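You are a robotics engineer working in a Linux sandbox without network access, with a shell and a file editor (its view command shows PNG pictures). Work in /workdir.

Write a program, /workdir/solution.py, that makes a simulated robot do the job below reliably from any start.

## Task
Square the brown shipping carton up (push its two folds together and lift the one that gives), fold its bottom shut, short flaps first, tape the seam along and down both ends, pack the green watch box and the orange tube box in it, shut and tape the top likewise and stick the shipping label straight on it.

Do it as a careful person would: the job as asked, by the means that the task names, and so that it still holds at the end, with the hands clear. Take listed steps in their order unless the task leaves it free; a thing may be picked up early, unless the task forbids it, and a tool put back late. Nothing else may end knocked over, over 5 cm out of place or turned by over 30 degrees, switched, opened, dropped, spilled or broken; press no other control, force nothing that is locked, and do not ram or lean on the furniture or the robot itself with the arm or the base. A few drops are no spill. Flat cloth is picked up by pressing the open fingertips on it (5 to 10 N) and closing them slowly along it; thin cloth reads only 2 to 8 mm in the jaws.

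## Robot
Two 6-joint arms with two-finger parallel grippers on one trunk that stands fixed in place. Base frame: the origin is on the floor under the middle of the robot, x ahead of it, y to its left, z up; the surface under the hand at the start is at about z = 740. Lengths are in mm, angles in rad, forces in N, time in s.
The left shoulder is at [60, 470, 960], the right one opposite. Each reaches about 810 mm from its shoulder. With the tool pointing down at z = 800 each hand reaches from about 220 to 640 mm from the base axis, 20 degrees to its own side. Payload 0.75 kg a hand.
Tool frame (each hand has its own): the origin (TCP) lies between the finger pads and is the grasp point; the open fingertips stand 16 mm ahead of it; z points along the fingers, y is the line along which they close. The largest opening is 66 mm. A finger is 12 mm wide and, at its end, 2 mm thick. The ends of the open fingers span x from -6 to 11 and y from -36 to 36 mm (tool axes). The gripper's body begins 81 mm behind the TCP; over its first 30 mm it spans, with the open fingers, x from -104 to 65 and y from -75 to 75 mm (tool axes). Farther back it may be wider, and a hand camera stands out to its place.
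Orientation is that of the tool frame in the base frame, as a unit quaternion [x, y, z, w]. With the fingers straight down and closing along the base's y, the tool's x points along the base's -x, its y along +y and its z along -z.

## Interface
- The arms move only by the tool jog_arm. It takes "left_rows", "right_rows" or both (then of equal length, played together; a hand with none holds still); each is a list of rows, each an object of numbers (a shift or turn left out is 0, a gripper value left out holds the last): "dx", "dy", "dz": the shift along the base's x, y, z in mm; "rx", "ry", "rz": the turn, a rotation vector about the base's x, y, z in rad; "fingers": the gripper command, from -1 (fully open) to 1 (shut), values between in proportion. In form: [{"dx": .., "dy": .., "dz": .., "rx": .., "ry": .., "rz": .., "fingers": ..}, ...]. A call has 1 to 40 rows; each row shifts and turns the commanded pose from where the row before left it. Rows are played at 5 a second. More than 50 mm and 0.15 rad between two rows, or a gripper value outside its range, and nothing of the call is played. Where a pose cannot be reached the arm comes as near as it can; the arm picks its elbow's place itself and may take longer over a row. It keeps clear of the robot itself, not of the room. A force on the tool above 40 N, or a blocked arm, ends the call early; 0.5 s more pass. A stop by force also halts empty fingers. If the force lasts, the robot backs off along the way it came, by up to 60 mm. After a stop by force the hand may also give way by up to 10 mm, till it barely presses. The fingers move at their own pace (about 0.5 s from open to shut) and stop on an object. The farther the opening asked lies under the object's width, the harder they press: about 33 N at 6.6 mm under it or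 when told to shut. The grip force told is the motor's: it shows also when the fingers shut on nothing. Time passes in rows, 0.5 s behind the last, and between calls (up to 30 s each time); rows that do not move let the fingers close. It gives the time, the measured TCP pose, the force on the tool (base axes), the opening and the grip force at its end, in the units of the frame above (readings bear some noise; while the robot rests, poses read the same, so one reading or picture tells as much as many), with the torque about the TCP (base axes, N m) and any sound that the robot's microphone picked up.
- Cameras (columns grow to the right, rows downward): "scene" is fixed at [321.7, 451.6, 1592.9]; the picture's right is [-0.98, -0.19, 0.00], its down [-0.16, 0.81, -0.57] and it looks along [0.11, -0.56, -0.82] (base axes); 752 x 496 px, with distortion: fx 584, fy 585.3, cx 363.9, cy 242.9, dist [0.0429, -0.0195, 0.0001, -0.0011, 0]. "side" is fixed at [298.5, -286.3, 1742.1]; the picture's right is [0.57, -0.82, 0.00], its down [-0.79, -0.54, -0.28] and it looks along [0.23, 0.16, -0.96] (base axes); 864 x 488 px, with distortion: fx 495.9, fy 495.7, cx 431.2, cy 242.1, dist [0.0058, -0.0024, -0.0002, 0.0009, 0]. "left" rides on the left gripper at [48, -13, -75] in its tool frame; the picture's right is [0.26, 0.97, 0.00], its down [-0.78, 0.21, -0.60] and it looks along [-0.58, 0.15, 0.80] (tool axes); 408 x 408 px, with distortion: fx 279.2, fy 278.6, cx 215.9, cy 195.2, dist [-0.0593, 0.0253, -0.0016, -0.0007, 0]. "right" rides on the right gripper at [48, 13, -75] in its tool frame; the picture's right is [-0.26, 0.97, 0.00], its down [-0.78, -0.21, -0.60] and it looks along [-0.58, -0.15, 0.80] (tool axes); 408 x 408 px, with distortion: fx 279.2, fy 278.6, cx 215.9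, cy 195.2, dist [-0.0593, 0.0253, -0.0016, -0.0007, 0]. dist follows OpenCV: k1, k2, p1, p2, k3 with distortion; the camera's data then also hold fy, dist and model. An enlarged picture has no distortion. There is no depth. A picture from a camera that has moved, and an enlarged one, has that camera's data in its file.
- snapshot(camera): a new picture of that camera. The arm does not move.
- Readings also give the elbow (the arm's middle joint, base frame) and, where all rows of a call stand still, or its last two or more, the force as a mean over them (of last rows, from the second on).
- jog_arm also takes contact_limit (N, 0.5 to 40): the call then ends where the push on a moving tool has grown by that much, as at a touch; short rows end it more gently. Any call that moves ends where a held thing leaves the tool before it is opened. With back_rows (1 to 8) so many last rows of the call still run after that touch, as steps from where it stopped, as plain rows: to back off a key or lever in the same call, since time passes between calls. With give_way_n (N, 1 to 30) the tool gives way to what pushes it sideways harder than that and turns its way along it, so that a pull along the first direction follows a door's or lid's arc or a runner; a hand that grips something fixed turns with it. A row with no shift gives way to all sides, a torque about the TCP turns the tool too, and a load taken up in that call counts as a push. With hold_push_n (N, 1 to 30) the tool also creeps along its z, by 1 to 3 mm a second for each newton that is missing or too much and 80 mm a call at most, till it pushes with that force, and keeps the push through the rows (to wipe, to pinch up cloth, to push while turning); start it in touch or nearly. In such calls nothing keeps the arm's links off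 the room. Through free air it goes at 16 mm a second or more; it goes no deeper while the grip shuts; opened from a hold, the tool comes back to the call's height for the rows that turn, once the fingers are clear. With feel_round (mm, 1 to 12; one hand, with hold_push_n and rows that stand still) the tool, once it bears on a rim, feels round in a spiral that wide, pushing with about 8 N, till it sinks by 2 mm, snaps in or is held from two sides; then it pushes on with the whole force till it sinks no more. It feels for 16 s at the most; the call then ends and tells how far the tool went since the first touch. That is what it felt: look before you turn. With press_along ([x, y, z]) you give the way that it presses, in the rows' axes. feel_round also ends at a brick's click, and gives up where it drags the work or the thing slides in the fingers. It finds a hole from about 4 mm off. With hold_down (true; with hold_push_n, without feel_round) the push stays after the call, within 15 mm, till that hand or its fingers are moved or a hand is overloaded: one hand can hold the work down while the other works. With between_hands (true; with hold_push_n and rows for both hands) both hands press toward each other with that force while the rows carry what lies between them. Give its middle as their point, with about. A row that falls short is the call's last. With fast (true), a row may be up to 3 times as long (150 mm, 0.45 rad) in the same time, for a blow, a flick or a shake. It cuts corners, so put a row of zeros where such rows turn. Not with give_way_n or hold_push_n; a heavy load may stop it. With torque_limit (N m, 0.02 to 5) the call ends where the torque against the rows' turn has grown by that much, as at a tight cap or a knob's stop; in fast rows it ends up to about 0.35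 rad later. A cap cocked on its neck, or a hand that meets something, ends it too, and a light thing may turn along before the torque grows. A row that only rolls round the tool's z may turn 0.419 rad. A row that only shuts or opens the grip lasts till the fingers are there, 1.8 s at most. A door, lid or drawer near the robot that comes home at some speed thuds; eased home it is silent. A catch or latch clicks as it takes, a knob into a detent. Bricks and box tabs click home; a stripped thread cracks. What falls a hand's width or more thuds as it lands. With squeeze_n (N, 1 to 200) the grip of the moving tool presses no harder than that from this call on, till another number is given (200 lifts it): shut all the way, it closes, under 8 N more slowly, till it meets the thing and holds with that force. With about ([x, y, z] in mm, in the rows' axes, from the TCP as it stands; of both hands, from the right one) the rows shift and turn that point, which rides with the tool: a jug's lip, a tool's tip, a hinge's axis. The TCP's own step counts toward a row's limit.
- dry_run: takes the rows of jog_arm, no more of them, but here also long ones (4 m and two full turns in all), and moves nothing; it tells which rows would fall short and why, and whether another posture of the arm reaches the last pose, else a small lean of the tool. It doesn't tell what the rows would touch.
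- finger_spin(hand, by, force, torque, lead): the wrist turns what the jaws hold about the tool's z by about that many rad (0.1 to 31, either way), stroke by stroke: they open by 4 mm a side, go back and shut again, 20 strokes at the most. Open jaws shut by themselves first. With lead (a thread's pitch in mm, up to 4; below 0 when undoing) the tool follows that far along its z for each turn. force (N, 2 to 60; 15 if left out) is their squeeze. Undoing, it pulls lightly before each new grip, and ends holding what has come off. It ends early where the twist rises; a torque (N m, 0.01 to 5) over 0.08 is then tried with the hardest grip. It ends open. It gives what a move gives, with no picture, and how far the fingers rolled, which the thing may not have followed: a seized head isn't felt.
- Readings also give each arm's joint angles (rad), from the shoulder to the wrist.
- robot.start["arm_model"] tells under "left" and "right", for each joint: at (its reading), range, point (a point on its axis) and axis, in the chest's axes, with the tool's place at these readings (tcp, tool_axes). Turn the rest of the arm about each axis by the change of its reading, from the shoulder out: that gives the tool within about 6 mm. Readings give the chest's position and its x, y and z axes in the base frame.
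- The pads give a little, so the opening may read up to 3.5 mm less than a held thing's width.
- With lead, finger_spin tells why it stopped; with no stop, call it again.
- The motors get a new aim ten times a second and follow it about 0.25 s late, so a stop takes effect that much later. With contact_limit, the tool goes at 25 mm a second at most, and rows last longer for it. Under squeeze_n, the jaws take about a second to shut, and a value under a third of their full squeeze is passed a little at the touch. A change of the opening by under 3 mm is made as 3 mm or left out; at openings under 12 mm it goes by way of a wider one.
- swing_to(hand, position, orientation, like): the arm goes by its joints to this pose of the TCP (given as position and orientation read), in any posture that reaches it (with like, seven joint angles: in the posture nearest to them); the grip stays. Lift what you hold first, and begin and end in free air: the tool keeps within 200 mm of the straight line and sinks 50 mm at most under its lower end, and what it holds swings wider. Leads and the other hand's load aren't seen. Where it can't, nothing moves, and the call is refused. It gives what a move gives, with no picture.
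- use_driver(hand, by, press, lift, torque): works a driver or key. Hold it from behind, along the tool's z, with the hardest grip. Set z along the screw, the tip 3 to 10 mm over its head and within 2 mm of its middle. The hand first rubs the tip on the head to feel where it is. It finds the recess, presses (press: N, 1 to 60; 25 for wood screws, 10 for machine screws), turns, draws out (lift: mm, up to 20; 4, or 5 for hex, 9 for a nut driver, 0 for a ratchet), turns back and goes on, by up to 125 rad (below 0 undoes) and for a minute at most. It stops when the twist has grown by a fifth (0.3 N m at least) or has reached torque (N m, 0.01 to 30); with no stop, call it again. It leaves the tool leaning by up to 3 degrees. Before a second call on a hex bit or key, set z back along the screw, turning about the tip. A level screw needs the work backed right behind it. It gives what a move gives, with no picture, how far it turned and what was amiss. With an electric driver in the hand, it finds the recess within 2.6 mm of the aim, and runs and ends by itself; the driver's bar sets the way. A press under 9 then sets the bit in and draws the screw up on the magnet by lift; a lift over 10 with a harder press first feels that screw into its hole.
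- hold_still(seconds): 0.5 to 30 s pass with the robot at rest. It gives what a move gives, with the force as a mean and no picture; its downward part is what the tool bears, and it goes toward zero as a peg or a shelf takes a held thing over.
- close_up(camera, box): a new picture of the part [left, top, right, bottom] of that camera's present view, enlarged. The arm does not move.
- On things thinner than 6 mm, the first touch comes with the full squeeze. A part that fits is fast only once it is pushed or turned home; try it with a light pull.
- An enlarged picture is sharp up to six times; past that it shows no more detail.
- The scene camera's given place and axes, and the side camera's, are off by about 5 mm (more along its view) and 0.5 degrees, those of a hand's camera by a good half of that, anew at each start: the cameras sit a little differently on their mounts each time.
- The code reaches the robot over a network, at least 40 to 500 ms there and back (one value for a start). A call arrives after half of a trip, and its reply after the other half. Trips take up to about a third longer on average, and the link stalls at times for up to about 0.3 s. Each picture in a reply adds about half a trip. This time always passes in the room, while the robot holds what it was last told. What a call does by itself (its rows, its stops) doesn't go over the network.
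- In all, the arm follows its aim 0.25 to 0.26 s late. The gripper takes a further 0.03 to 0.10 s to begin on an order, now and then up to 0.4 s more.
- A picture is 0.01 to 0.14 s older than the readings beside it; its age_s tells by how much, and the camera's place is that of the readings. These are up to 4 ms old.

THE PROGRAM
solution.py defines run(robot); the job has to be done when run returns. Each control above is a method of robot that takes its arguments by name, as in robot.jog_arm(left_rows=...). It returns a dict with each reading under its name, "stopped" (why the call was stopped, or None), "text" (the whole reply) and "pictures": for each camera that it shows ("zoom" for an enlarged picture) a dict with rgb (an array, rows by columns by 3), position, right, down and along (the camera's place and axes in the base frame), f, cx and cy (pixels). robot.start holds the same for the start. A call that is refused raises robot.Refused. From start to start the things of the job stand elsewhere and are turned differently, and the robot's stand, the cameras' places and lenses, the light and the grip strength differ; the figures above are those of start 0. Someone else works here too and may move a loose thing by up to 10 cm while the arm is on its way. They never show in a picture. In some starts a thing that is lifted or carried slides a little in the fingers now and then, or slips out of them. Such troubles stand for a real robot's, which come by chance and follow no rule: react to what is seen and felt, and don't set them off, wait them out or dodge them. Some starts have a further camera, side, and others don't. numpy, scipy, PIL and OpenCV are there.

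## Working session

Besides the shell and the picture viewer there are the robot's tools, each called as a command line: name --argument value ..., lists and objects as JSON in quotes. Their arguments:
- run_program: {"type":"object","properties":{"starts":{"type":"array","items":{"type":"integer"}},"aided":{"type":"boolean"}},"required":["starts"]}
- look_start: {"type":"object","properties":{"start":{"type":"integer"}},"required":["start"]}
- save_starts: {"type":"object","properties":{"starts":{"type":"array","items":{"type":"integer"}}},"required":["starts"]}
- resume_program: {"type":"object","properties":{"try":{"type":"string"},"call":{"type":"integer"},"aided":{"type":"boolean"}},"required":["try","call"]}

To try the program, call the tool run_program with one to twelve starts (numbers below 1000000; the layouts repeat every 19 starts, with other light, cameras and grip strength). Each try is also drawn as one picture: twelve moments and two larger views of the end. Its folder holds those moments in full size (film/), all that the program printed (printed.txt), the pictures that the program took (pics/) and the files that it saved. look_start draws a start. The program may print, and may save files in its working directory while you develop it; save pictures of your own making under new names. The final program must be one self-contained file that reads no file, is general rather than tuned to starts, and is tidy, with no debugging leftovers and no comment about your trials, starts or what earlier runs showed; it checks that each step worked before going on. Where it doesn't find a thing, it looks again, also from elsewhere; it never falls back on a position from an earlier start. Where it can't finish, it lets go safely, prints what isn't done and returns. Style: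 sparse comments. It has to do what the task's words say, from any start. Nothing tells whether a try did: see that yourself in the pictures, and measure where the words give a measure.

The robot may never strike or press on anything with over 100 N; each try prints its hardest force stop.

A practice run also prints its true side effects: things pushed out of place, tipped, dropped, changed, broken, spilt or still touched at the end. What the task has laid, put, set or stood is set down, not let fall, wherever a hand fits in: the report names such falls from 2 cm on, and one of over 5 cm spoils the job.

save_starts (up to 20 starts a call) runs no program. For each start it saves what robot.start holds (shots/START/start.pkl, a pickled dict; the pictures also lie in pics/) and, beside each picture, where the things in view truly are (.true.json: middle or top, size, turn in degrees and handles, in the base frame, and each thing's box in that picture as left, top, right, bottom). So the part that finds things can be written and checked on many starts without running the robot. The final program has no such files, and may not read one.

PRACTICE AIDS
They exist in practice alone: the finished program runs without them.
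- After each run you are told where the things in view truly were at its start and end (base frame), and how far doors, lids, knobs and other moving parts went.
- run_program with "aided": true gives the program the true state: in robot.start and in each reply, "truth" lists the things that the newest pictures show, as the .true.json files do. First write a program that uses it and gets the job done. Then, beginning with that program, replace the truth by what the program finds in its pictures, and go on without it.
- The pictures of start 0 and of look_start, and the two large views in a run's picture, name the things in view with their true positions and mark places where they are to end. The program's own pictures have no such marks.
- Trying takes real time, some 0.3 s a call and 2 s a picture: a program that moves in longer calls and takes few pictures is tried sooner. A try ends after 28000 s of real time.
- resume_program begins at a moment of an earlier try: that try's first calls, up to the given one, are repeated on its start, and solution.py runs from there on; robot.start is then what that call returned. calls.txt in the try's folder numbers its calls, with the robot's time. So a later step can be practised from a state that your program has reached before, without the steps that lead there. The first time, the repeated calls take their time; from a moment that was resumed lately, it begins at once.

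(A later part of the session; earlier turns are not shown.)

```bash
cd /workdir && grep -n -A22 "^def view_postures" src/30_flat.py; cat src/80_label.py; sed -n '/== 11/,$p' runs/058_start52/log.txt | grep -E "TAPE|fit |TROUBLE|VISION|GAVE|fit\?" | cut -c1-120 | head -50
```

```text
98:def view_postures(arm, target, distance, rng, lean=0.85, count=150):
99-    """Postures in which the hand's camera looks down at target."""
100-    found = []
101-    for _ in range(30 * count):
102-        along = rot_z(rng.uniform(-math.pi, math.pi)) @ rot_y(lean * rng.uniform() ** 0.7) @ -Z
103-        C = frame(along, rng.normal(size=3))
104-        R = C @ arm.mount[1].T
105-        q, room = arm.solve(target - rng.uniform(0.87, 1.13) * distance * (along - 0.12 * C[:, 1]) - R @ arm.mount[0], R, vec(0.8, 0.3, 1.2, 0, 1.2, 0))
106-        if room > 0.02 and q[4] > 0.4 and abs(q[3]) < 1.5:
107-            found.append(q)
108-            if len(found) == count:
109-                break
110-    return found
111-
112-
113-def telling_views(arm, postures, count):
114-    """Those postures that together tell most about the arm's errors."""
115-    views, chosen, known = [], [], np.eye(17)
116-    for q in postures:
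117-        p0, R0 = arm.camera(q)
118-        moves = [arm.camera(q, arm.err + 0.01 * d) for d in np.diag(ERR_SPREAD)]
119-        J = np.array([np.r_[p1 - p0, 300 * unrot(R1 @ R0.T)] for p1, R1 in moves]).T / 0.01
120-        views.append((q, J.T @ J))


LABEL_HELD, LABEL_ASIDE = 12.0, 38.0


def label_grip(P, d, pitch, turn, flip):
    """The pads lie square to the label; the hand may come in from a side."""
    return with_point(TIP, P, chisel(d, pitch, flip) @ rot_y(flip * rad(turn)))


class Labelling(Packing):
    def lowering(self, turn, flip):
        """The label's far end touches first, and the rest follows."""
        d, far = self.carton.R[:, 0], self.carton.at(LABEL[0] / 2, LABEL_ASIDE, CARD)
        steps = ((45, 54, 40), (45, 54, 0), (42, 45, 0), (38, 30, 0), (36, 15, 0), (36, 7, 0))
        return [label_grip(far - (LABEL[0] - LABEL_HELD) * pointing(d, slope) + up * Z, d, pitch, turn, flip) for pitch, slope, up in steps]

    def take_label(self):
        rig, left = self.rig, self.left
        pose = self.find('label', left, 1, 300)
        pinch, d = on_table(pose, vec(LABEL_HELD - LABEL[0] / 2, 0, FEEDER[2])), rot_z(pose[2])[:, 0]

        def peel(tilt, turn, flip):
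            p, R = label_grip(pinch, d, tilt, turn, flip)
            before = p - 32 * unit(R[:, 2] * (1, 1, 0))
            way = [label_grip(pinch + s * (0.2 * d + 0.7 * Z), d, pitch, turn, flip) for s, pitch in ((25, 35), (130, 45), (170, 45))]
            return [(before + 45 * Z, R), (before, R), (p, R)] + way

        grips = [(turn, flip) for turn in (0, -15, -8, -22, -30, 8, -38) for flip in (1, -1) if left.posture(self.lowering(turn, flip))[1] > 0.02]
        option, way, q = self.choose(left, peel, [(tilt, *grip) for tilt in (15, 24) for grip in grips],
                                     self.around(left, ('label',), [self.things['label'][:1]]), opening=[24] * 3 + [0] * 3, enough=10)
        left.tip = TIP
        self.travel(left, q, 1 - 24 / 33)
        self.still_there('label')
        for pose in way[1:3]:
            rig.move({left: [pose]}, step=12)
            rig.settle(left)
        self.note('at label')
        rig.go(left, grip=SHUT, rest=4)
        self.note('pinched')
        rig.move({left: way[3:]}, step=8, turn=0.06)
        self.note('peeled')
        self.hold(left, block(left.point + 55 * pointing(d, 54), chisel(d, 54), (LABEL[1], 12, LABEL[0] - 14)))
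        return option[1:]

    def lay_label(self, option):
        rig, left, right = self.rig, self.left, self.right
        self.see_carton(right, False)
        box, way = self.carton, self.lowering(*option)
        self.travel(left, min(left.postures(way), key=lambda t: abs(t[0] - left.goal_q).sum() + 20 * (t[1] < 0))[0])
        rig.settle(left)
        self.note('laying')
        for pose in way[1:]:
            rig.move({left: [pose]}, step=6)
            rig.settle(left, tries=1)
        left.let_go()
        self.note('laying')

        def press(heading, flip, x=35, over=40):
            return [with_point(TIP, box.at(x, LABEL_ASIDE, CARD + up), fork(box.heading(heading), 75, flip)) for up in (over, 0)]

        right.tip = TIP
        option, pressing, q = self.choose(right, press, [(h, f) for h in (90, 120, 150) for f in (1, -1)], self.around(right, ('carton',)), opening=0)
        self.travel(right, q, SHUT)
        rig.move({right: pressing[1:]}, loads={right: -10 * Z}, step=8, rest=3)
        rig.go(left, grip=0.6, rest=3)
        rig.shift(left, -30 * box.R[:, 0] + 2 * Z, step=5)
        self.note('laying')
        self.leave(left, 60 * Z - 30 * box.R[:, 0])
        self.park(left)
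        for x in (0, -38):
            rig.move({right: [(right.goal[0] + 12 * Z, None)]}, loads={right: 0 * Z})
            rig.move({right: press(*option, x, 12)}, loads={right: [0 * Z, -10 * Z]}, step=8, rest=3)
        self.leave(right, 60 * Z)
        self.note('laying')

    def label_askew(self):
        """The label's angle to the seam in degrees, or None if it is not on the carton."""
        box = self.carton
        model = label_model(box.p[2] + CARD - TABLE)
        for attempt in range(2):
            self.watch(self.right, self.carton_points(), 350, attempt > 0)
            views = self.views(self.carton_points())
            pose, clear, shown = model.fit(views, model.search(views, box.p - 70, box.p + 70, 10, box.yaw + np.radians(range(-40, 41, 8))), 15)
            like = model.resemblance(views, pose)
            self.matched('label', views, pose, clear, shown, like)
            if clear > 0.3 and like > 0.2:
                return math.degrees(wrap(pose[2] - box.yaw))
        return None

    def label(self):
        if 'label' not in self.tried or self.label_askew() is None:
            self.park(self.right)
            option = self.take_label()
            self.tried.add('label')
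            self.lay_label(option)
        askew = self.label_askew()
        self.planned(('askew', askew))
        if askew is None or abs(askew) > 8:
            raise Trouble('the label does not lie straight on the carton')
  fit? views 2 clear 0.50 shown 1.6 err [1 0 0] -1 skew 0 [ 2  0 -6 -1]
  fit  views 3 clear 0.41 shown 2.0 err [ 0 -2  0] -0 skew 0 [  2   3 -10   0]
  fit  views 3 clear 0.32 shown 2.8 err [ 0 -2  0] -1 skew 0 [  2   0 -10   0]
  TAPE (False,)
  fit? views 1 clear 0.25 shown 0.8 err [0 1 0] -1 skew 0 [  2   0 -10   0]
  fit  views 3 clear 0.37 shown 2.3 err [ 0 -2  0] -1 skew 0 [  2   0 -10   0]
  fit  views 3 clear 0.31 shown 2.9 err [ 1 -1  0] -1 skew 0 [  2   0 -10   0]
  fit  views 3 clear 0.31 shown 2.9 err [ 1 -1  0] -1 skew 0 [  2   0 -10   0]
  fit  views 3 clear 0.31 shown 3.0 err [ 1 -1  0] -1 skew 0 [  2   0 -10   0]
  TAPE (np.True_,)
  fit? views 1 clear 0.22 shown 0.8 err [0 2 0] -1 skew 0 [  2   0 -10   0]
  fit  views 3 clear 0.36 shown 2.4 err [ 1 -2  0] -1 skew 0 [  2   0 -10   0]
  fit  views 3 clear 0.31 shown 3.0 err [ 1 -2  0] -0 skew 0 [  2   0 -10   0]
  TAPE (False,)
TROUBLE the tape does not run all along the seam
  fit  views 3 clear 0.31 shown 2.8 err [ 1 -2  0] -0 skew 0 [  2   0 -10   0]
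  fit  views 3 clear 0.31 shown 2.8 err [ 1 -2  0] -0 skew 0 [  2   0 -10   0]
  fit  views 3 clear 0.29 shown 2.9 err [ 1 -2  0] -0 skew 0 [  2   0 -10   0]
  fit? views 1 clear 0.22 shown 0.8 err [1 2 0] -0 skew 0 [  2   0 -10   0]
  fit  views 3 clear 0.37 shown 2.4 err [ 1 -2  0] -0 skew 0 [  2   0 -10   0]
  fit  views 3 clear 0.30 shown 2.9 err [ 0 -1  0] -0 skew 0 [  2   0 -10   0]
  fit  views 3 clear 0.30 shown 2.9 err [ 0 -1  0] -0 skew 0 [  2   0 -10   0]
  fit  views 3 clear 0.32 shown 2.9 err [ 0 -2  0] -0 skew 0 [  2   0 -10   0]
  TAPE (np.True_,)
  fit? views 1 clear 0.21 shown 0.8 err [0 2 0] -0 skew 0 [  2   0 -10   0]
  fit  views 3 clear 0.37 shown 2.3 err [ 0 -2  0] -0 skew 0 [  2   0 -10   0]
  fit  views 3 clear 0.31 shown 2.9 err [ 1 -1  0] -1 skew 0 [  2   0 -10   0]
  fit  views 3 clear 0.31 shown 2.9 err [ 1 -1  0] -1 skew 0 [  2   0 -10   0]
  fit  views 3 clear 0.31 shown 3.0 err [ 1 -1  0] -1 skew 0 [  2   0 -10   0]
  TAPE (False,)
  fit? views 1 clear 0.21 shown 0.8 err [0 2 0] -0 skew 0 [  2   0 -10   0]
  fit  views 3 clear 0.32 shown 2.2 err [1 0 0] -1 skew 0 [  2   0 -10   0]
  fit  views 3 clear 0.31 shown 2.9 err [ 1 -2  0] -0 skew 0 [  2   0 -10   0]
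  TAPE (np.True_,)
TROUBLE the tape does not run all along the seam
  fit  views 3 clear 0.32 shown 3.0 err [ 1 -2  0] -0 skew 0 [  2   0 -10   0]
  fit? views 1 clear 0.21 shown 0.8 err [1 1 0] -0 skew 0 [  2   0 -10   0]
  fit  views 3 clear 0.38 shown 2.4 err [ 1 -2  0] -0 skew 0 [  2   0 -10   0]
  fit  views 3 clear 0.30 shown 2.8 err [ 0 -1  0] -1 skew 0 [  2   0 -10   0]
  fit  views 3 clear 0.30 shown 2.8 err [ 0 -1  0] -1 skew 0 [  2   0 -10   0]
  fit  views 3 clear 0.33 shown 3.0 err [ 0 -1  0] -1 skew 0 [  2   0 -10   0]
  TAPE (False,)
  fit? views 1 clear 0.21 shown 0.8 err [0 2 0] -0 skew 0 [  2   0 -10   0]
TROUBLE the carton has been moved
  fit  views 3 clear 0.31 shown 2.9 err [ 0 -1  0] -1 skew 0 [  2   0 -10   0]
  fit  views 3 clear 0.30 shown 2.9 err [ 0 -1  0] -1 skew 0 [  2   0 -10   0]
  fit  views 3 clear 0.31 shown 3.0 err [ 0 -1  0] -0 skew 0 [  2   0 -10   0]
  fit? views 1 clear 0.21 shown 0.8 err [0 2 0] -0 skew 0 [  2   0 -10   0]
  fit  views 3 clear 0.35 shown 2.3 err [ 0 -2  0] -0 skew 0 [  2   0 -10   0]
  fit  views 3 clear 0.30 shown 2.8 err [ 0 -1  0] -0 skew 0 [  2   0 -10   0]
```

```bash
cd /workdir && wc -l src/*.py && cat dev/exp.py | head -50 && cat src/70_tape.py
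```

```text
   120 src/00_geometry.py
   321 src/10_motion.py
   136 src/20_body.py
    75 src/25_things.py
   268 src/28_sight.py
   153 src/30_flat.py
   106 src/50_hands.py
   189 src/55_survey.py
   312 src/60_square.py
   142 src/65_shut.py
   148 src/70_tape.py
   240 src/75_pack.py
   100 src/80_label.py
    56 src/85_job.py
    13 src/90_run.py
  2379 total
class Dev(Truthful, Job):
    labels = ('laying',)

    def note(self, tag=''):
        super().note(tag)
        if tag in ('gun', 'ready'):
            for n in ('right', 'scene', 'side'): self.rig.look(n)
        if tag == 'ready': raise SystemExit

    def take_gun(self):
        go = self.rig.go
        def spy(arm, *a, **k):
            if k.get('grip') == SHUT:
                t = TR['red tape gun']; print('before', arm.pose[0], arm.goal[0], arm.force, arm.q, t['centre'], t['yaw'], t['tilt']); self.rig.look('right'); self.rig.zoom('scene', arm.point, 200); print(TR['red tape gun'])
            r = go(arm, *a, **k)
            if k.get('grip') == SHUT:
                self.rig.look('right'); print('after', arm.pose[0], arm.force, TR['red tape gun'])
            return r
        self.rig.go = spy
        super().take_gun()
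        del self.rig.go


def run(robot):
    try: xrun(robot, Dev, 99, STATE)
    except SystemExit: pass


GUN_GRIP, GUN_HOLD = vec(-52, -18, -8), fork(X, 54)  # the handle's end bears on the gripper, so the gun cannot swing


def gun_pose(roller, G):
    return roller + G @ (GUN_GRIP - ROLLER), G @ GUN_HOLD


class Taping(Shutting):
    def rolling(self, x, z, tilt):
        """The hand's pose with the roller's axis at x, z over the seam."""
        return gun_pose(self.carton.at(x, 0, z), self.carton.R @ rot_y(rad(tilt)) @ rot(X * math.pi / 2))

    def wrist_crossing(self):
        """Where on the seam, and at what tilt of the gun, the wrist can pass through straight without rolling."""
        tried = []
        for x in range(-95, 71, 5):
            for tilt in range(32, 66, 3):
                before, after = (self.right.solve(*self.rolling(x, 12, tilt + s * 8), vec(0.8, 0.3, 1.5, 1, s, 1.5))[0] for s in (1, -1))
                if before[4] > 0.1 and after[4] < -0.1:
                    tried.append((abs(before[3] - after[3]) + abs(before[4] + after[4]), x, tilt, after))
        if not tried:
            raise Trouble('the seam lies badly for the tape gun')
        return min(tried, key=lambda t: t[0])

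    def over_gun(self, heights):
        """Postures above the gun's handle. The wrist is nearly straight there, so it keeps its bend."""
        right, pose = self.right, self.poses['gun']
        grip = gun_pose(on_table(pose, ROLLER + 29 * Z), rot_z(pose[2]))
        q, room = max((right.solve(*grip, vec(0, 0.3, 2, 0.5 * s, 0.5 * s, 0)) for s in (-1, 1)), key=lambda t: min(t[1], 0.1))
        if room < 0:
            raise Trouble('the tape gun is out of reach')
        return [right.shifted(q, up * Z) for up in heights]

    def take_gun(self):
        rig, right = self.rig, self.right
        self.find('gun', right, 1, 380)
        way = self.over_gun((130, 105, 80, 60, 45, 34, 24, 15, 7, 0))
        self.travel(right, way[0], OPEN)
        self.still_there('gun', 14)
        for part in (way[1:5], way[5:8]):
            rig.play({right: part})
            rig.settle(right)
        rig.play({right: way[8:]})
        if rig.go(right, grip=SHUT, rest=4):
            rig.go(right, grip=SHUT, rest=4)
        if not 17 < right.opening < 27:
            raise Trouble('the tape gun was missed')
        right.take(placed(GUN, -GUN_HOLD.T @ GUN_GRIP, GUN_HOLD.T))
        right.weight = 4.0, GUN_HOLD.T @ (vec(10, 0, 0) - GUN_GRIP)
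        right.tip = GUN_HOLD.T @ (ROLLER - GUN_GRIP)
        del self.things['gun']
        rig.play({right: way[::-1]})
        self.note('gun')

    def lay_tape(self):
        """Up the far wall, along the seam and down the near wall, in one strip."""
        rig, left, right, box = self.rig, self.left, self.right, self.carton
        end, top, leg = LONG / 2 + CARD + 8, CARD + 8, -52
        _, cross, tilt, beyond = self.wrist_crossing()

        def roll(x, z, tilt, push, steer=Y, **options):
            """Trims the way by what the hand lags along the steered axes, and tells where the roller has got to."""
            p, R = self.rolling(x, z, tilt)
            rig.move({right: [(p + box.R @ (trim * steer), R)]}, loads={right: box.R @ vec(push[0], 0, push[1])}, step=6, turn=0.05, **options)
            at = (right.point - box.p) @ box.R
            trim[:] = np.clip(trim + 0.7 * (vec(x, 0, z) - at), -20, 20) * steer
            self.note('%d %d %d' % (x, z, tilt))
            return at

        trim = np.zeros(3)
        self.travel(right, right.solve(*self.rolling(end + 28, leg - 10, 80), vec(0.8, 0.3, 1.5, 1, 1, 1.5))[0])
        rig.settle(right)
        rig.move({left: [(None, None)]}, loads={left: box.R @ vec(3, 0, -22)})
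        self.note('ready')
        roll(end, leg, 80, (-6, 0), Y + Z, rest=3)
        roll(end, -36, 80, (-6, 0), Y + Z)
        rig.sounds.clear()
        wall = roll(end, -20, 80, (-6, 0), Y + Z)[0]
        if wall < end - 18:
            raise Trouble('the roller does not meet the far wall')
        for z in (-5, 6):
            roll(end, z, 80, (-6, 0), Y + Z)
        at, up = roll(end - 3, top + 5, 79, (-5, 0), Y + Z), 5
        while at[0] > wall - 17 and up < 28:
            at, up = roll(wall - 8, top + up, 77, (-3, 0), Y + 0.7 * Z), up + 4
        roll(wall - 10, top, 75, (-3, -8))
        if roll(70, top, np.interp(70, (cross, end), (tilt + 8, 72)), (-2, -8))[0] > 78:
            raise Trouble('the roller caught on the far corner')
        rig.move({left: [(None, None)] + [self.pressing(*spot, up, 35, *self.holding) for spot, up in ((ACROSS, 15), (ASIDE, 15), (ASIDE, 0), (ASIDE, 0))]},
                 loads={left: [0 * Z, 0 * Z, 0 * Z, 0 * Z, -18 * Z]}, step=8, rest=2)
        self.note('aside')
        for t in np.linspace(0, 1, 2 + (70 - cross) // 35)[1:]:
            x = 70 + t * (cross - 70)
            roll(x, top, np.interp(x, (cross, end), (tilt + 8, 72)), (-2, -8))
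        rig.swing(right, right.solve(*self.rolling(cross, top, tilt - 8), beyond)[0])
        self.note('after')
        for x in np.linspace(cross, -100, 2 + (100 + cross) // 35)[1:]:
            roll(x, top, min(28, tilt - 10), (-2, -7))
        roll(-end - 5, top, 28, (0, -4))
        for out in (5, 10, 15, 20):
            if roll(-end - out, -10, 28, (0, -2))[2] < -9:
                break
        roll(-end, -18, 28, (7, -1))
        whole = 'snap' not in rig.sounds and rig.sounds.count('rip') > 3
        roll(-end, -35, 28, (7, -1))
        x, _, z = roll(-end, leg, 28, (7, -1))
        self.note('near leg')
        self.leave(right, -25 * box.R[:, 0] - 4 * Z, -30 * box.R[:, 0] + 100 * Z)
        self.note('taped')
        return whole and x < -100 and z < leg + 10

    def put_gun_back(self):
        rig, right = self.rig, self.right
        way = self.over_gun((130, 110, 90, 70, 52, 37, 25, 20, 15, 10, 5, 0))
        self.travel(right, way[0])
        rig.play({right: way[1:7]})
        rig.settle(right, within=3)
        right.let_go()
        rig.play({right: way[7:] + way[-1:] * 2})
        self.note('gun down')
        rig.go(right, grip=OPEN, rest=4)
        rig.play({right: way[::-1]})
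        self.lay('gun', self.poses['gun'])

    def tape_shut(self):
        left, right = self.left, self.right
        for _ in range(3):
            self.bring_carton(self.place, 25)
            if self.carton.lower[LEFT] < 45 and self.carton.upper[LEFT] < 12:
                self.crease(55, {right: LEFT})
                self.see_carton(right)
            self.fold_long_flaps()
            self.hold_seam()
            self.take_gun()
            whole = self.lay_tape()
            self.put_gun_back()
            self.leave(left, 30 * Z, 70 * Z + 40 * Y)
            self.park(left)
            self.see_carton(right)
            self.taped(whole)
            if whole and self.carton.upper.min() > 80:
                return
        raise Trouble('the tape does not run all along the seam')

    def taped(self, *what):
        pass
```

```bash
cd /workdir && cat src/10_motion.py
```

```text
class Arm:
    """One arm. Poses are true ones: the readings corrected by err, which the cameras find."""
    UPPER, FORE, HAND = vec(59.55, 0, 300), 300.0, 199.8
    LOW = vec(-3.05, -1.81, 0.035, -3.05, -1.83, -3.05)
    HIGH = vec(3.05, 1.22, 3.10, 3.05, 2.19, 3.05)
    STIFF = vec(80, 480, 400, 65, 85, 15) * 1000  # N mm a rad
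    FRICTION = vec(1.7, 10.5, 5, 2.7, 3.3, 2) / 1000

    def __init__(self, name, start):
        self.name = name
        self.side = side = 1 if name == 'left' else -1
        self.shoulder = np.array(start['chest position']) + vec(60, 470 * side, 0)
        self.sign = vec(-side, 1, 1, -side, 1, -side)
        self.err = np.zeros(17)  # joint offsets, base shift, base tilt, camera shift, camera turn
        self.slack = np.zeros(6)
        self.tip = np.zeros(3)  # the point of the tool that presses
        self.let_go()
        self.read(start)
        self.resync()
        if name in start.get('pictures', {}):
            self.lens = Camera(start['pictures'][name])
            p, R = self.chain(self.q)[:2]
            self.mount = R.T @ (self.lens.pos - p), R.T @ self.lens.R

    def read(self, reply):
        n = self.name
        q = np.array(reply[n + '_joint angles'])[[0, 1, 3, 4, 5, 6]]
        self.q = self.joints(np.array(reply[n + '_position']), Rotation.from_quat(reply[n + '_orientation']).as_matrix(), q)[0]
        if abs(self.q - q).max() > 0.02:
            self.q = q
        self.force = np.array(reply[n + '_force'])
        self.opening, self.squeeze = reply[n + '_opening'], reply[n + '_grip_force']

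    def take(self, parts):
        """From now on the hand carries these solids, given in its own frame."""
        self.held, self.width = parts, self.opening

    def let_go(self):
        self.held, self.width = solids(), 0.0
        self.weight = 0.0, np.zeros(3)  # of what it holds, and where that bears

    def resync(self):
        self.bias = np.zeros(6)
        self.aim = self.chain(self.q + self.sag(self.q) + self.FRICTION * self.slack)[:2]
        self.goal_q, self.load = self.q.copy(), np.zeros(3)

    def chain(self, q):
        a = q * self.sign
        R = rot_z(a[0]) @ rot_y(a[1])
        elbow = self.shoulder + R @ self.UPPER
        R = R @ rot_y(a[2])
        wrist = elbow + R[:, 2] * self.FORE
        R = R @ rot_z(a[3]) @ rot_y(a[4]) @ rot_z(a[5])
        return wrist + R[:, 2] * self.HAND, R, elbow, wrist

    def sag(self, q):
        p, R, elbow, wrist = self.chain(q)
        out = rot_z(q[0] * self.sign[0])[:, 0]
        hand = p + R @ vec(-15, 0, -100) - wrist
        moment = np.cross(hand, -Z) @ unit(wrist - elbow) * self.sign[3]
        return vec(0, -4 - 0.029 * (wrist - self.shoulder) @ out,
                   5.7 - 0.047 * (wrist - elbow) @ out - 0.033 * hand @ out, -0.067 * moment, 0, 0) / 1000

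    def jacobian(self, q, tip):
        points = [p + R @ tip for p, R, _, _ in map(self.chain, q + np.vstack([np.zeros(6), 1e-4 * np.eye(6)]))]
        return (np.array(points[1:]) - points[0]).T / 1e-4

    def joints(self, p, R, near):
        """Joint angles for a pose, nearest to near, and the room left to their limits (rad)."""
        d = p - R[:, 2] * self.HAND - self.shoulder
        upper, slant = norm(self.UPPER), math.atan2(self.UPPER[0], self.UPPER[2])
        c = (d @ d - upper ** 2 - self.FORE ** 2) / (2 * upper * self.FORE)
        bend = math.acos(min(1, max(-1, c)))
        a0 = math.atan2(d[1], d[0])
        a1 = math.atan2(math.hypot(d[0], d[1]), d[2]) - slant
        a1 -= math.atan2(self.FORE * math.sin(bend), upper + self.FORE * math.cos(bend))
        M = (rot_z(a0) @ rot_y(a1 + bend + slant)).T @ R
        both = [self.sign * vec(a0, a1, bend + slant, math.atan2(s * M[1, 2], s * M[0, 2]),
                                s * math.acos(min(1, max(-1, M[2, 2]))), math.atan2(s * M[2, 1], -s * M[2, 0]))
                for s in (1, -1)]
        q = min((near + wrap(q - near) for q in both), key=lambda q: abs(q - near).sum() + 2 * (q[4] * near[4] < 0))
        return q, min((q - self.LOW).min(), (self.HIGH - q).min(), 2 * (1 - c))

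    def place(self, q, err=None):
        e = self.err if err is None else err
        p, R = self.chain(q + e[:6])[:2]
        B = rot([e[9], e[10], 0])
        return B @ (p - self.shoulder) + self.shoulder + e[6:9], B @ R

    def solve(self, p, R, near=None):
        e = self.err
        B = rot([e[9], e[10], 0]).T
        near = self.goal_q if near is None else near
        q, room = self.joints(B @ (p - self.shoulder - e[6:9]) + self.shoulder, B @ R, near + e[:6])
        q = q - e[:6]
        return q, min(room, (q - self.LOW).min(), (self.HIGH - q).min())

    def shifted(self, q, d):
        """The posture with the TCP shifted by d and the wrist's joints as they are."""
        q, p = q.copy(), self.place(q)[0] + d
        for _ in range(6):
            q[:3] += np.linalg.solve(self.jacobian(q, 0 * Z)[:, :3], p - self.place(q)[0])
        return q

    def trace(self, poses, q):
        """Follows the poses from posture q: the least room to a limit or to a straight wrist (rad), and the last posture."""
        least = 1.0
        for (p0, R0), (p1, R1) in zip(poses[:1] + poses, poses):
            r = unrot(R1 @ R0.T)
            n = math.ceil(max(norm(p1 - p0) / 60, norm(r) / 0.25, 0.5))
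            for t in np.arange(1, n + 1) / n:
                q, room = self.solve(p0 + t * (p1 - p0), rot(t * r) @ R0, q)
                least = min(least, room, abs(q[4] + self.err[4]) - 0.25, abs(q[4]) - 0.2)
        return least, q

    def postures(self, poses):
        """The two postures in which these poses can be begun, each with its room."""
        q = self.solve(*poses[0], vec(0, 0.3, 1.3, 0, 1.2, 0))[0]
        other = self.solve(*poses[0], np.r_[q[:3], wrap(q[3] + math.pi), -q[4], wrap(q[5] + math.pi)])[0]
        return [(q, self.trace(poses, q)[0]) for q in (q, other)]

    def posture(self, poses):
        return max(self.postures(poses), key=lambda t: min(t[1], 0.12) - 0.04 * (t[0][4] < 0))

    def camera(self, q, err=None):
        e = self.err if err is None else err
        p, R = self.place(q, e)
        return p + R @ (self.mount[0] + e[11:14]), R @ rot(e[14:17]) @ self.mount[1]

    @property
    def pose(self):
        return self.place(self.q)

    @property
    def goal(self):
        return self.place(self.goal_q)

    @property
    def point(self):
        return self.pose[0] + self.pose[1] @ self.tip

    @property
    def lag(self):
        return self.goal[0] + self.goal[1] @ self.tip - self.point

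    def more(self, axes=np.eye(3), most=20):
        """The load that would make up the tip's present lag along these axes."""
        A = np.atleast_2d(axes)
        J = self.jacobian(self.q, self.tip)
        f = self.load + A.T @ A @ np.linalg.inv(J / self.STIFF @ J.T + 0.2 * np.eye(3)) @ A.T @ A @ self.lag
        along = A.T @ A @ f
        return f - along * max(0, 1 - most / max(norm(along), 1e-6))

    def lead(self, q, load):
        strain = sum(f @ self.jacobian(q, at) for f, at in ((load, self.tip), (self.weight[0] * Z, self.weight[1])) if f.any()) / self.STIFF
        return self.sag(q) + self.FRICTION * self.slack + strain

    def row(self, q, load):
        """The jog row that brings the joints to q, with their sag and friction made up for."""
        self.slack = np.clip(self.slack + (q - self.goal_q) / 0.002, -1, 1)
        self.bias *= math.exp(-abs(q - self.goal_q).max() / 0.5)
        p, R = self.chain(q + self.lead(q, load) + self.bias)[:2]
        d, r = p - self.aim[0], unrot(R @ self.aim[1].T)
        k = min(1, 49 / max(norm(d), 1), 0.147 / max(norm(r), 0.01))
        self.aim = self.aim[0] + k * d, rot(k * r) @ self.aim[1]
        self.goal_q, self.load = q, load
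        return dict(zip(('dx', 'dy', 'dz', 'rx', 'ry', 'rz'), map(float, k * np.r_[d, r])))


class Rig:
    def __init__(self, robot):
        self.robot = robot
        self.arms = {h: Arm(h, robot.start) for h in HANDS}
        self.left, self.right = self.arms['left'], self.arms['right']
        self.fixed = {n: Camera(p) for n, p in robot.start.get('pictures', {}).items() if n not in HANDS}
        self.fixed_err = {n: np.zeros(6) for n in self.fixed}
        self.sounds = []

    def heard(self, reply):
        self.sounds += [word for line in reply.get('text', '').split('\n') if line.startswith('heard') for word in ('rip', 'snap') if word in line]
        if 'left_position' in reply:
            for arm in self.arms.values():
                arm.read(reply)
        return reply

    def play(self, joints, grips=None, loads=None, ramp=3, **options):
        """joints: arm -> joint angles row by row; grips: arm -> gripper value; loads: arm -> force to press with."""
        n = max(map(len, joints.values()))
        share = np.minimum(1, np.arange(1, n + 1) / min(n, ramp))[:, None]
        loads = {arm: (loads or {}).get(arm, arm.load) for arm in joints}
        loads = {arm: f if np.ndim(f) == 2 else arm.load + share * (f - arm.load) for arm, f in loads.items()}
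        for first in range(0, n, 40):
            rows = {}
            for arm, qs in joints.items():
                grip = np.broadcast_to((grips or {}).get(arm, np.nan), n)
                rows[arm.name + '_rows'] = [
                    dict(arm.row(qs[min(i, len(qs) - 1)], loads[arm][i]), **({} if np.isnan(grip[i]) else {'fingers': float(grip[i])}))
                    for i in range(first, min(n, first + 40))]
            reply = self.heard(self.robot.jog_arm(**rows, **options))
            why = reply['stopped'] or ('out of reach' if 'out of reach' in reply['text'] else None)
            if why:
                for arm in self.arms.values():
                    if arm in joints or 'now the measured' in why:
                        arm.resync()
            self.check_loads()
            if why:
                return why
        return None

    def check_loads(self):
        for arm in self.arms.values():
            if arm.opening < 0.4 * arm.width - 0.3:
                arm.let_go()
                raise Trouble('something slipped out of the %s hand' % arm.name)

    def move(self, ways, grips=None, loads=None, step=30, turn=0.1, rest=0, **options):
        """ways: arm -> poses (p, R), joined by straight lines; the arms' lists run in step. A load is one force, or one a pose."""
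        at, ends = {arm: arm.goal for arm in ways}, [0]
        joints = {arm: [arm.goal_q] for arm in ways}
        for i in range(max(map(len, ways.values()))):
            legs = {}
            for arm, way in ways.items():
                p, R = (old if new is None else new for old, new in zip(at[arm], way[min(i, len(way) - 1)]))
                legs[arm] = at[arm], p - at[arm][0], unrot(R @ at[arm][1].T)
                at[arm] = np.asarray(p, float), R
            n = max(math.ceil(max(norm(d) / step, norm(r) / turn, 0.01) - 1e-6) for _, d, r in legs.values())
            for arm, ((p, R), d, r) in legs.items():
                for t in np.arange(1, n + 1) / n:
                    q, room = arm.solve(p + t * d, rot(t * r) @ R, joints[arm][-1])
                    if room < 0:
                        raise Trouble('the %s hand cannot reach %s' % (arm.name, np.round(p + t * d)))
                    joints[arm].append(q)
            ends.append(ends[-1] + n)
        rows = np.arange(1, ends[-1] + rest + 1)
        loads = {arm: f if np.ndim(f) == 1 else np.column_stack([np.interp(rows, ends, c) for c in np.vstack([arm.load, f]).T])
                 for arm, f in (loads or {}).items()}
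        return self.play({arm: qs[1:] + qs[-1:] * rest for arm, qs in joints.items()}, grips, loads, **options)

    def go(self, arm, p=None, R=None, grip=None, **options):
        return self.move({arm: [(p, R)]}, None if grip is None else {arm: grip}, **options)

    def shift(self, arm, d, **options):
        return self.go(arm, arm.goal[0] + d, **options)

    def sweep(self, arm, way, grip=None):
        """way: joint angles, joined by straight lines in joint space."""
        grips, joints, q0 = None if grip is None else {arm: grip}, [], arm.goal_q

        def towards(a, b):
            fine = [arm.chain(a + (b - a) * t)[:2] for t in np.linspace(0, 1, 9)]
            n = max(max(norm(v[0] - u[0]) / 38, norm(unrot(v[1] @ u[1].T)) / 0.125) for u, v in zip(fine, fine[1:]))
            n = max(1, math.ceil(max(8 * n, abs(b - a).max() / 0.2)))
            return [a + (b - a) * t for t in np.arange(1, n + 1) / n]

        for q1 in way:
            if q0[4] * q1[4] < 0:
                straight = q0 + (q1 - q0) * q0[4] / (q0[4] - q1[4])
                bent = vec(0, 0, 0, 0, math.copysign(0.28, q0[4]), 0)
                why = self.play({arm: joints + towards(q0, straight + bent)}, grips) or self.swing(arm, straight - bent)
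                if why:
                    return why
                joints, q0 = [], straight - bent
            joints += towards(q0, q1)
            q0 = q1
        return self.play({arm: joints}, grips)

    def swing(self, arm, q):
        """Goes to q by the joints: the only way through the straight wrist."""
        arm.slack = np.clip(arm.slack + (q - arm.goal_q) / 0.002, -1, 1)
        aimed = q + arm.lead(q, arm.load) + arm.bias
        p, R = arm.chain(aimed)[:2]
        try:
            reply = self.heard(self.robot.swing_to(hand=arm.name, position=p.tolist(), orientation=Rotation.from_matrix(R).as_quat().tolist(),
                                                   like=np.insert(aimed, 2, 0).tolist()))
        except self.robot.Refused as why:
            raise Trouble('the %s wrist cannot swing over (%s)' % (arm.name, why))
        arm.aim, arm.goal_q = (p, R), q
        if reply['stopped']:
            arm.resync()
        self.check_loads()
        return reply['stopped']

    def settle(self, *arms, within=1.2, tries=3):
        """In free air: close in on the goal."""
        for _ in range(tries):
            off = [a for a in arms if norm(a.pose[0] - a.goal[0]) > within]
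            if not off:
                break
            goals = {a: [a.goal_q] for a in off}
            for a in off:
                aimed = a.joints(*a.aim, a.q)[0]
                a.bias = aimed - a.q - a.lead(a.q, a.load)
                a.goal_q = a.q.copy()
            self.play(goals)

    def look(self, name):
        """A picture, with its camera at the true place."""
        cam = Camera(self.heard(self.robot.snapshot(camera=name))['pictures'][name])
        if name in HANDS:
            arm = self.arms[name]
            R = cam.R @ arm.mount[1].T
            cam.q = arm.joints(cam.pos - R @ arm.mount[0], R, arm.q)[0]
            return cam.at(*arm.camera(cam.q))
        return self.corrected(name, cam)

    def corrected(self, name, cam, err=None):
        e, given = self.fixed_err[name] if err is None else err, getattr(cam, 'given', cam)
        cam = cam.at(given.pos + e[:3], rot(e[3:]) @ given.R)
        cam.given = given
        return cam

    def zoom(self, name, P, half):
        """An enlarged picture from a fixed camera of half mm around P."""
        cam = self.corrected(name, self.fixed[name])
        h, w = cam.rgb.shape[:2]
        s = min(half * cam.K[0, 0] / norm(P - cam.pos), h / 2)
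        u, v = np.clip(cam.project(P), s, (w - s, h - s))
        box = [int(u - s), int(v - s), int(u + s), int(v + s)]
        return self.corrected(name, Camera(self.heard(self.robot.close_up(camera=name, box=box))['pictures']['zoom']))
```

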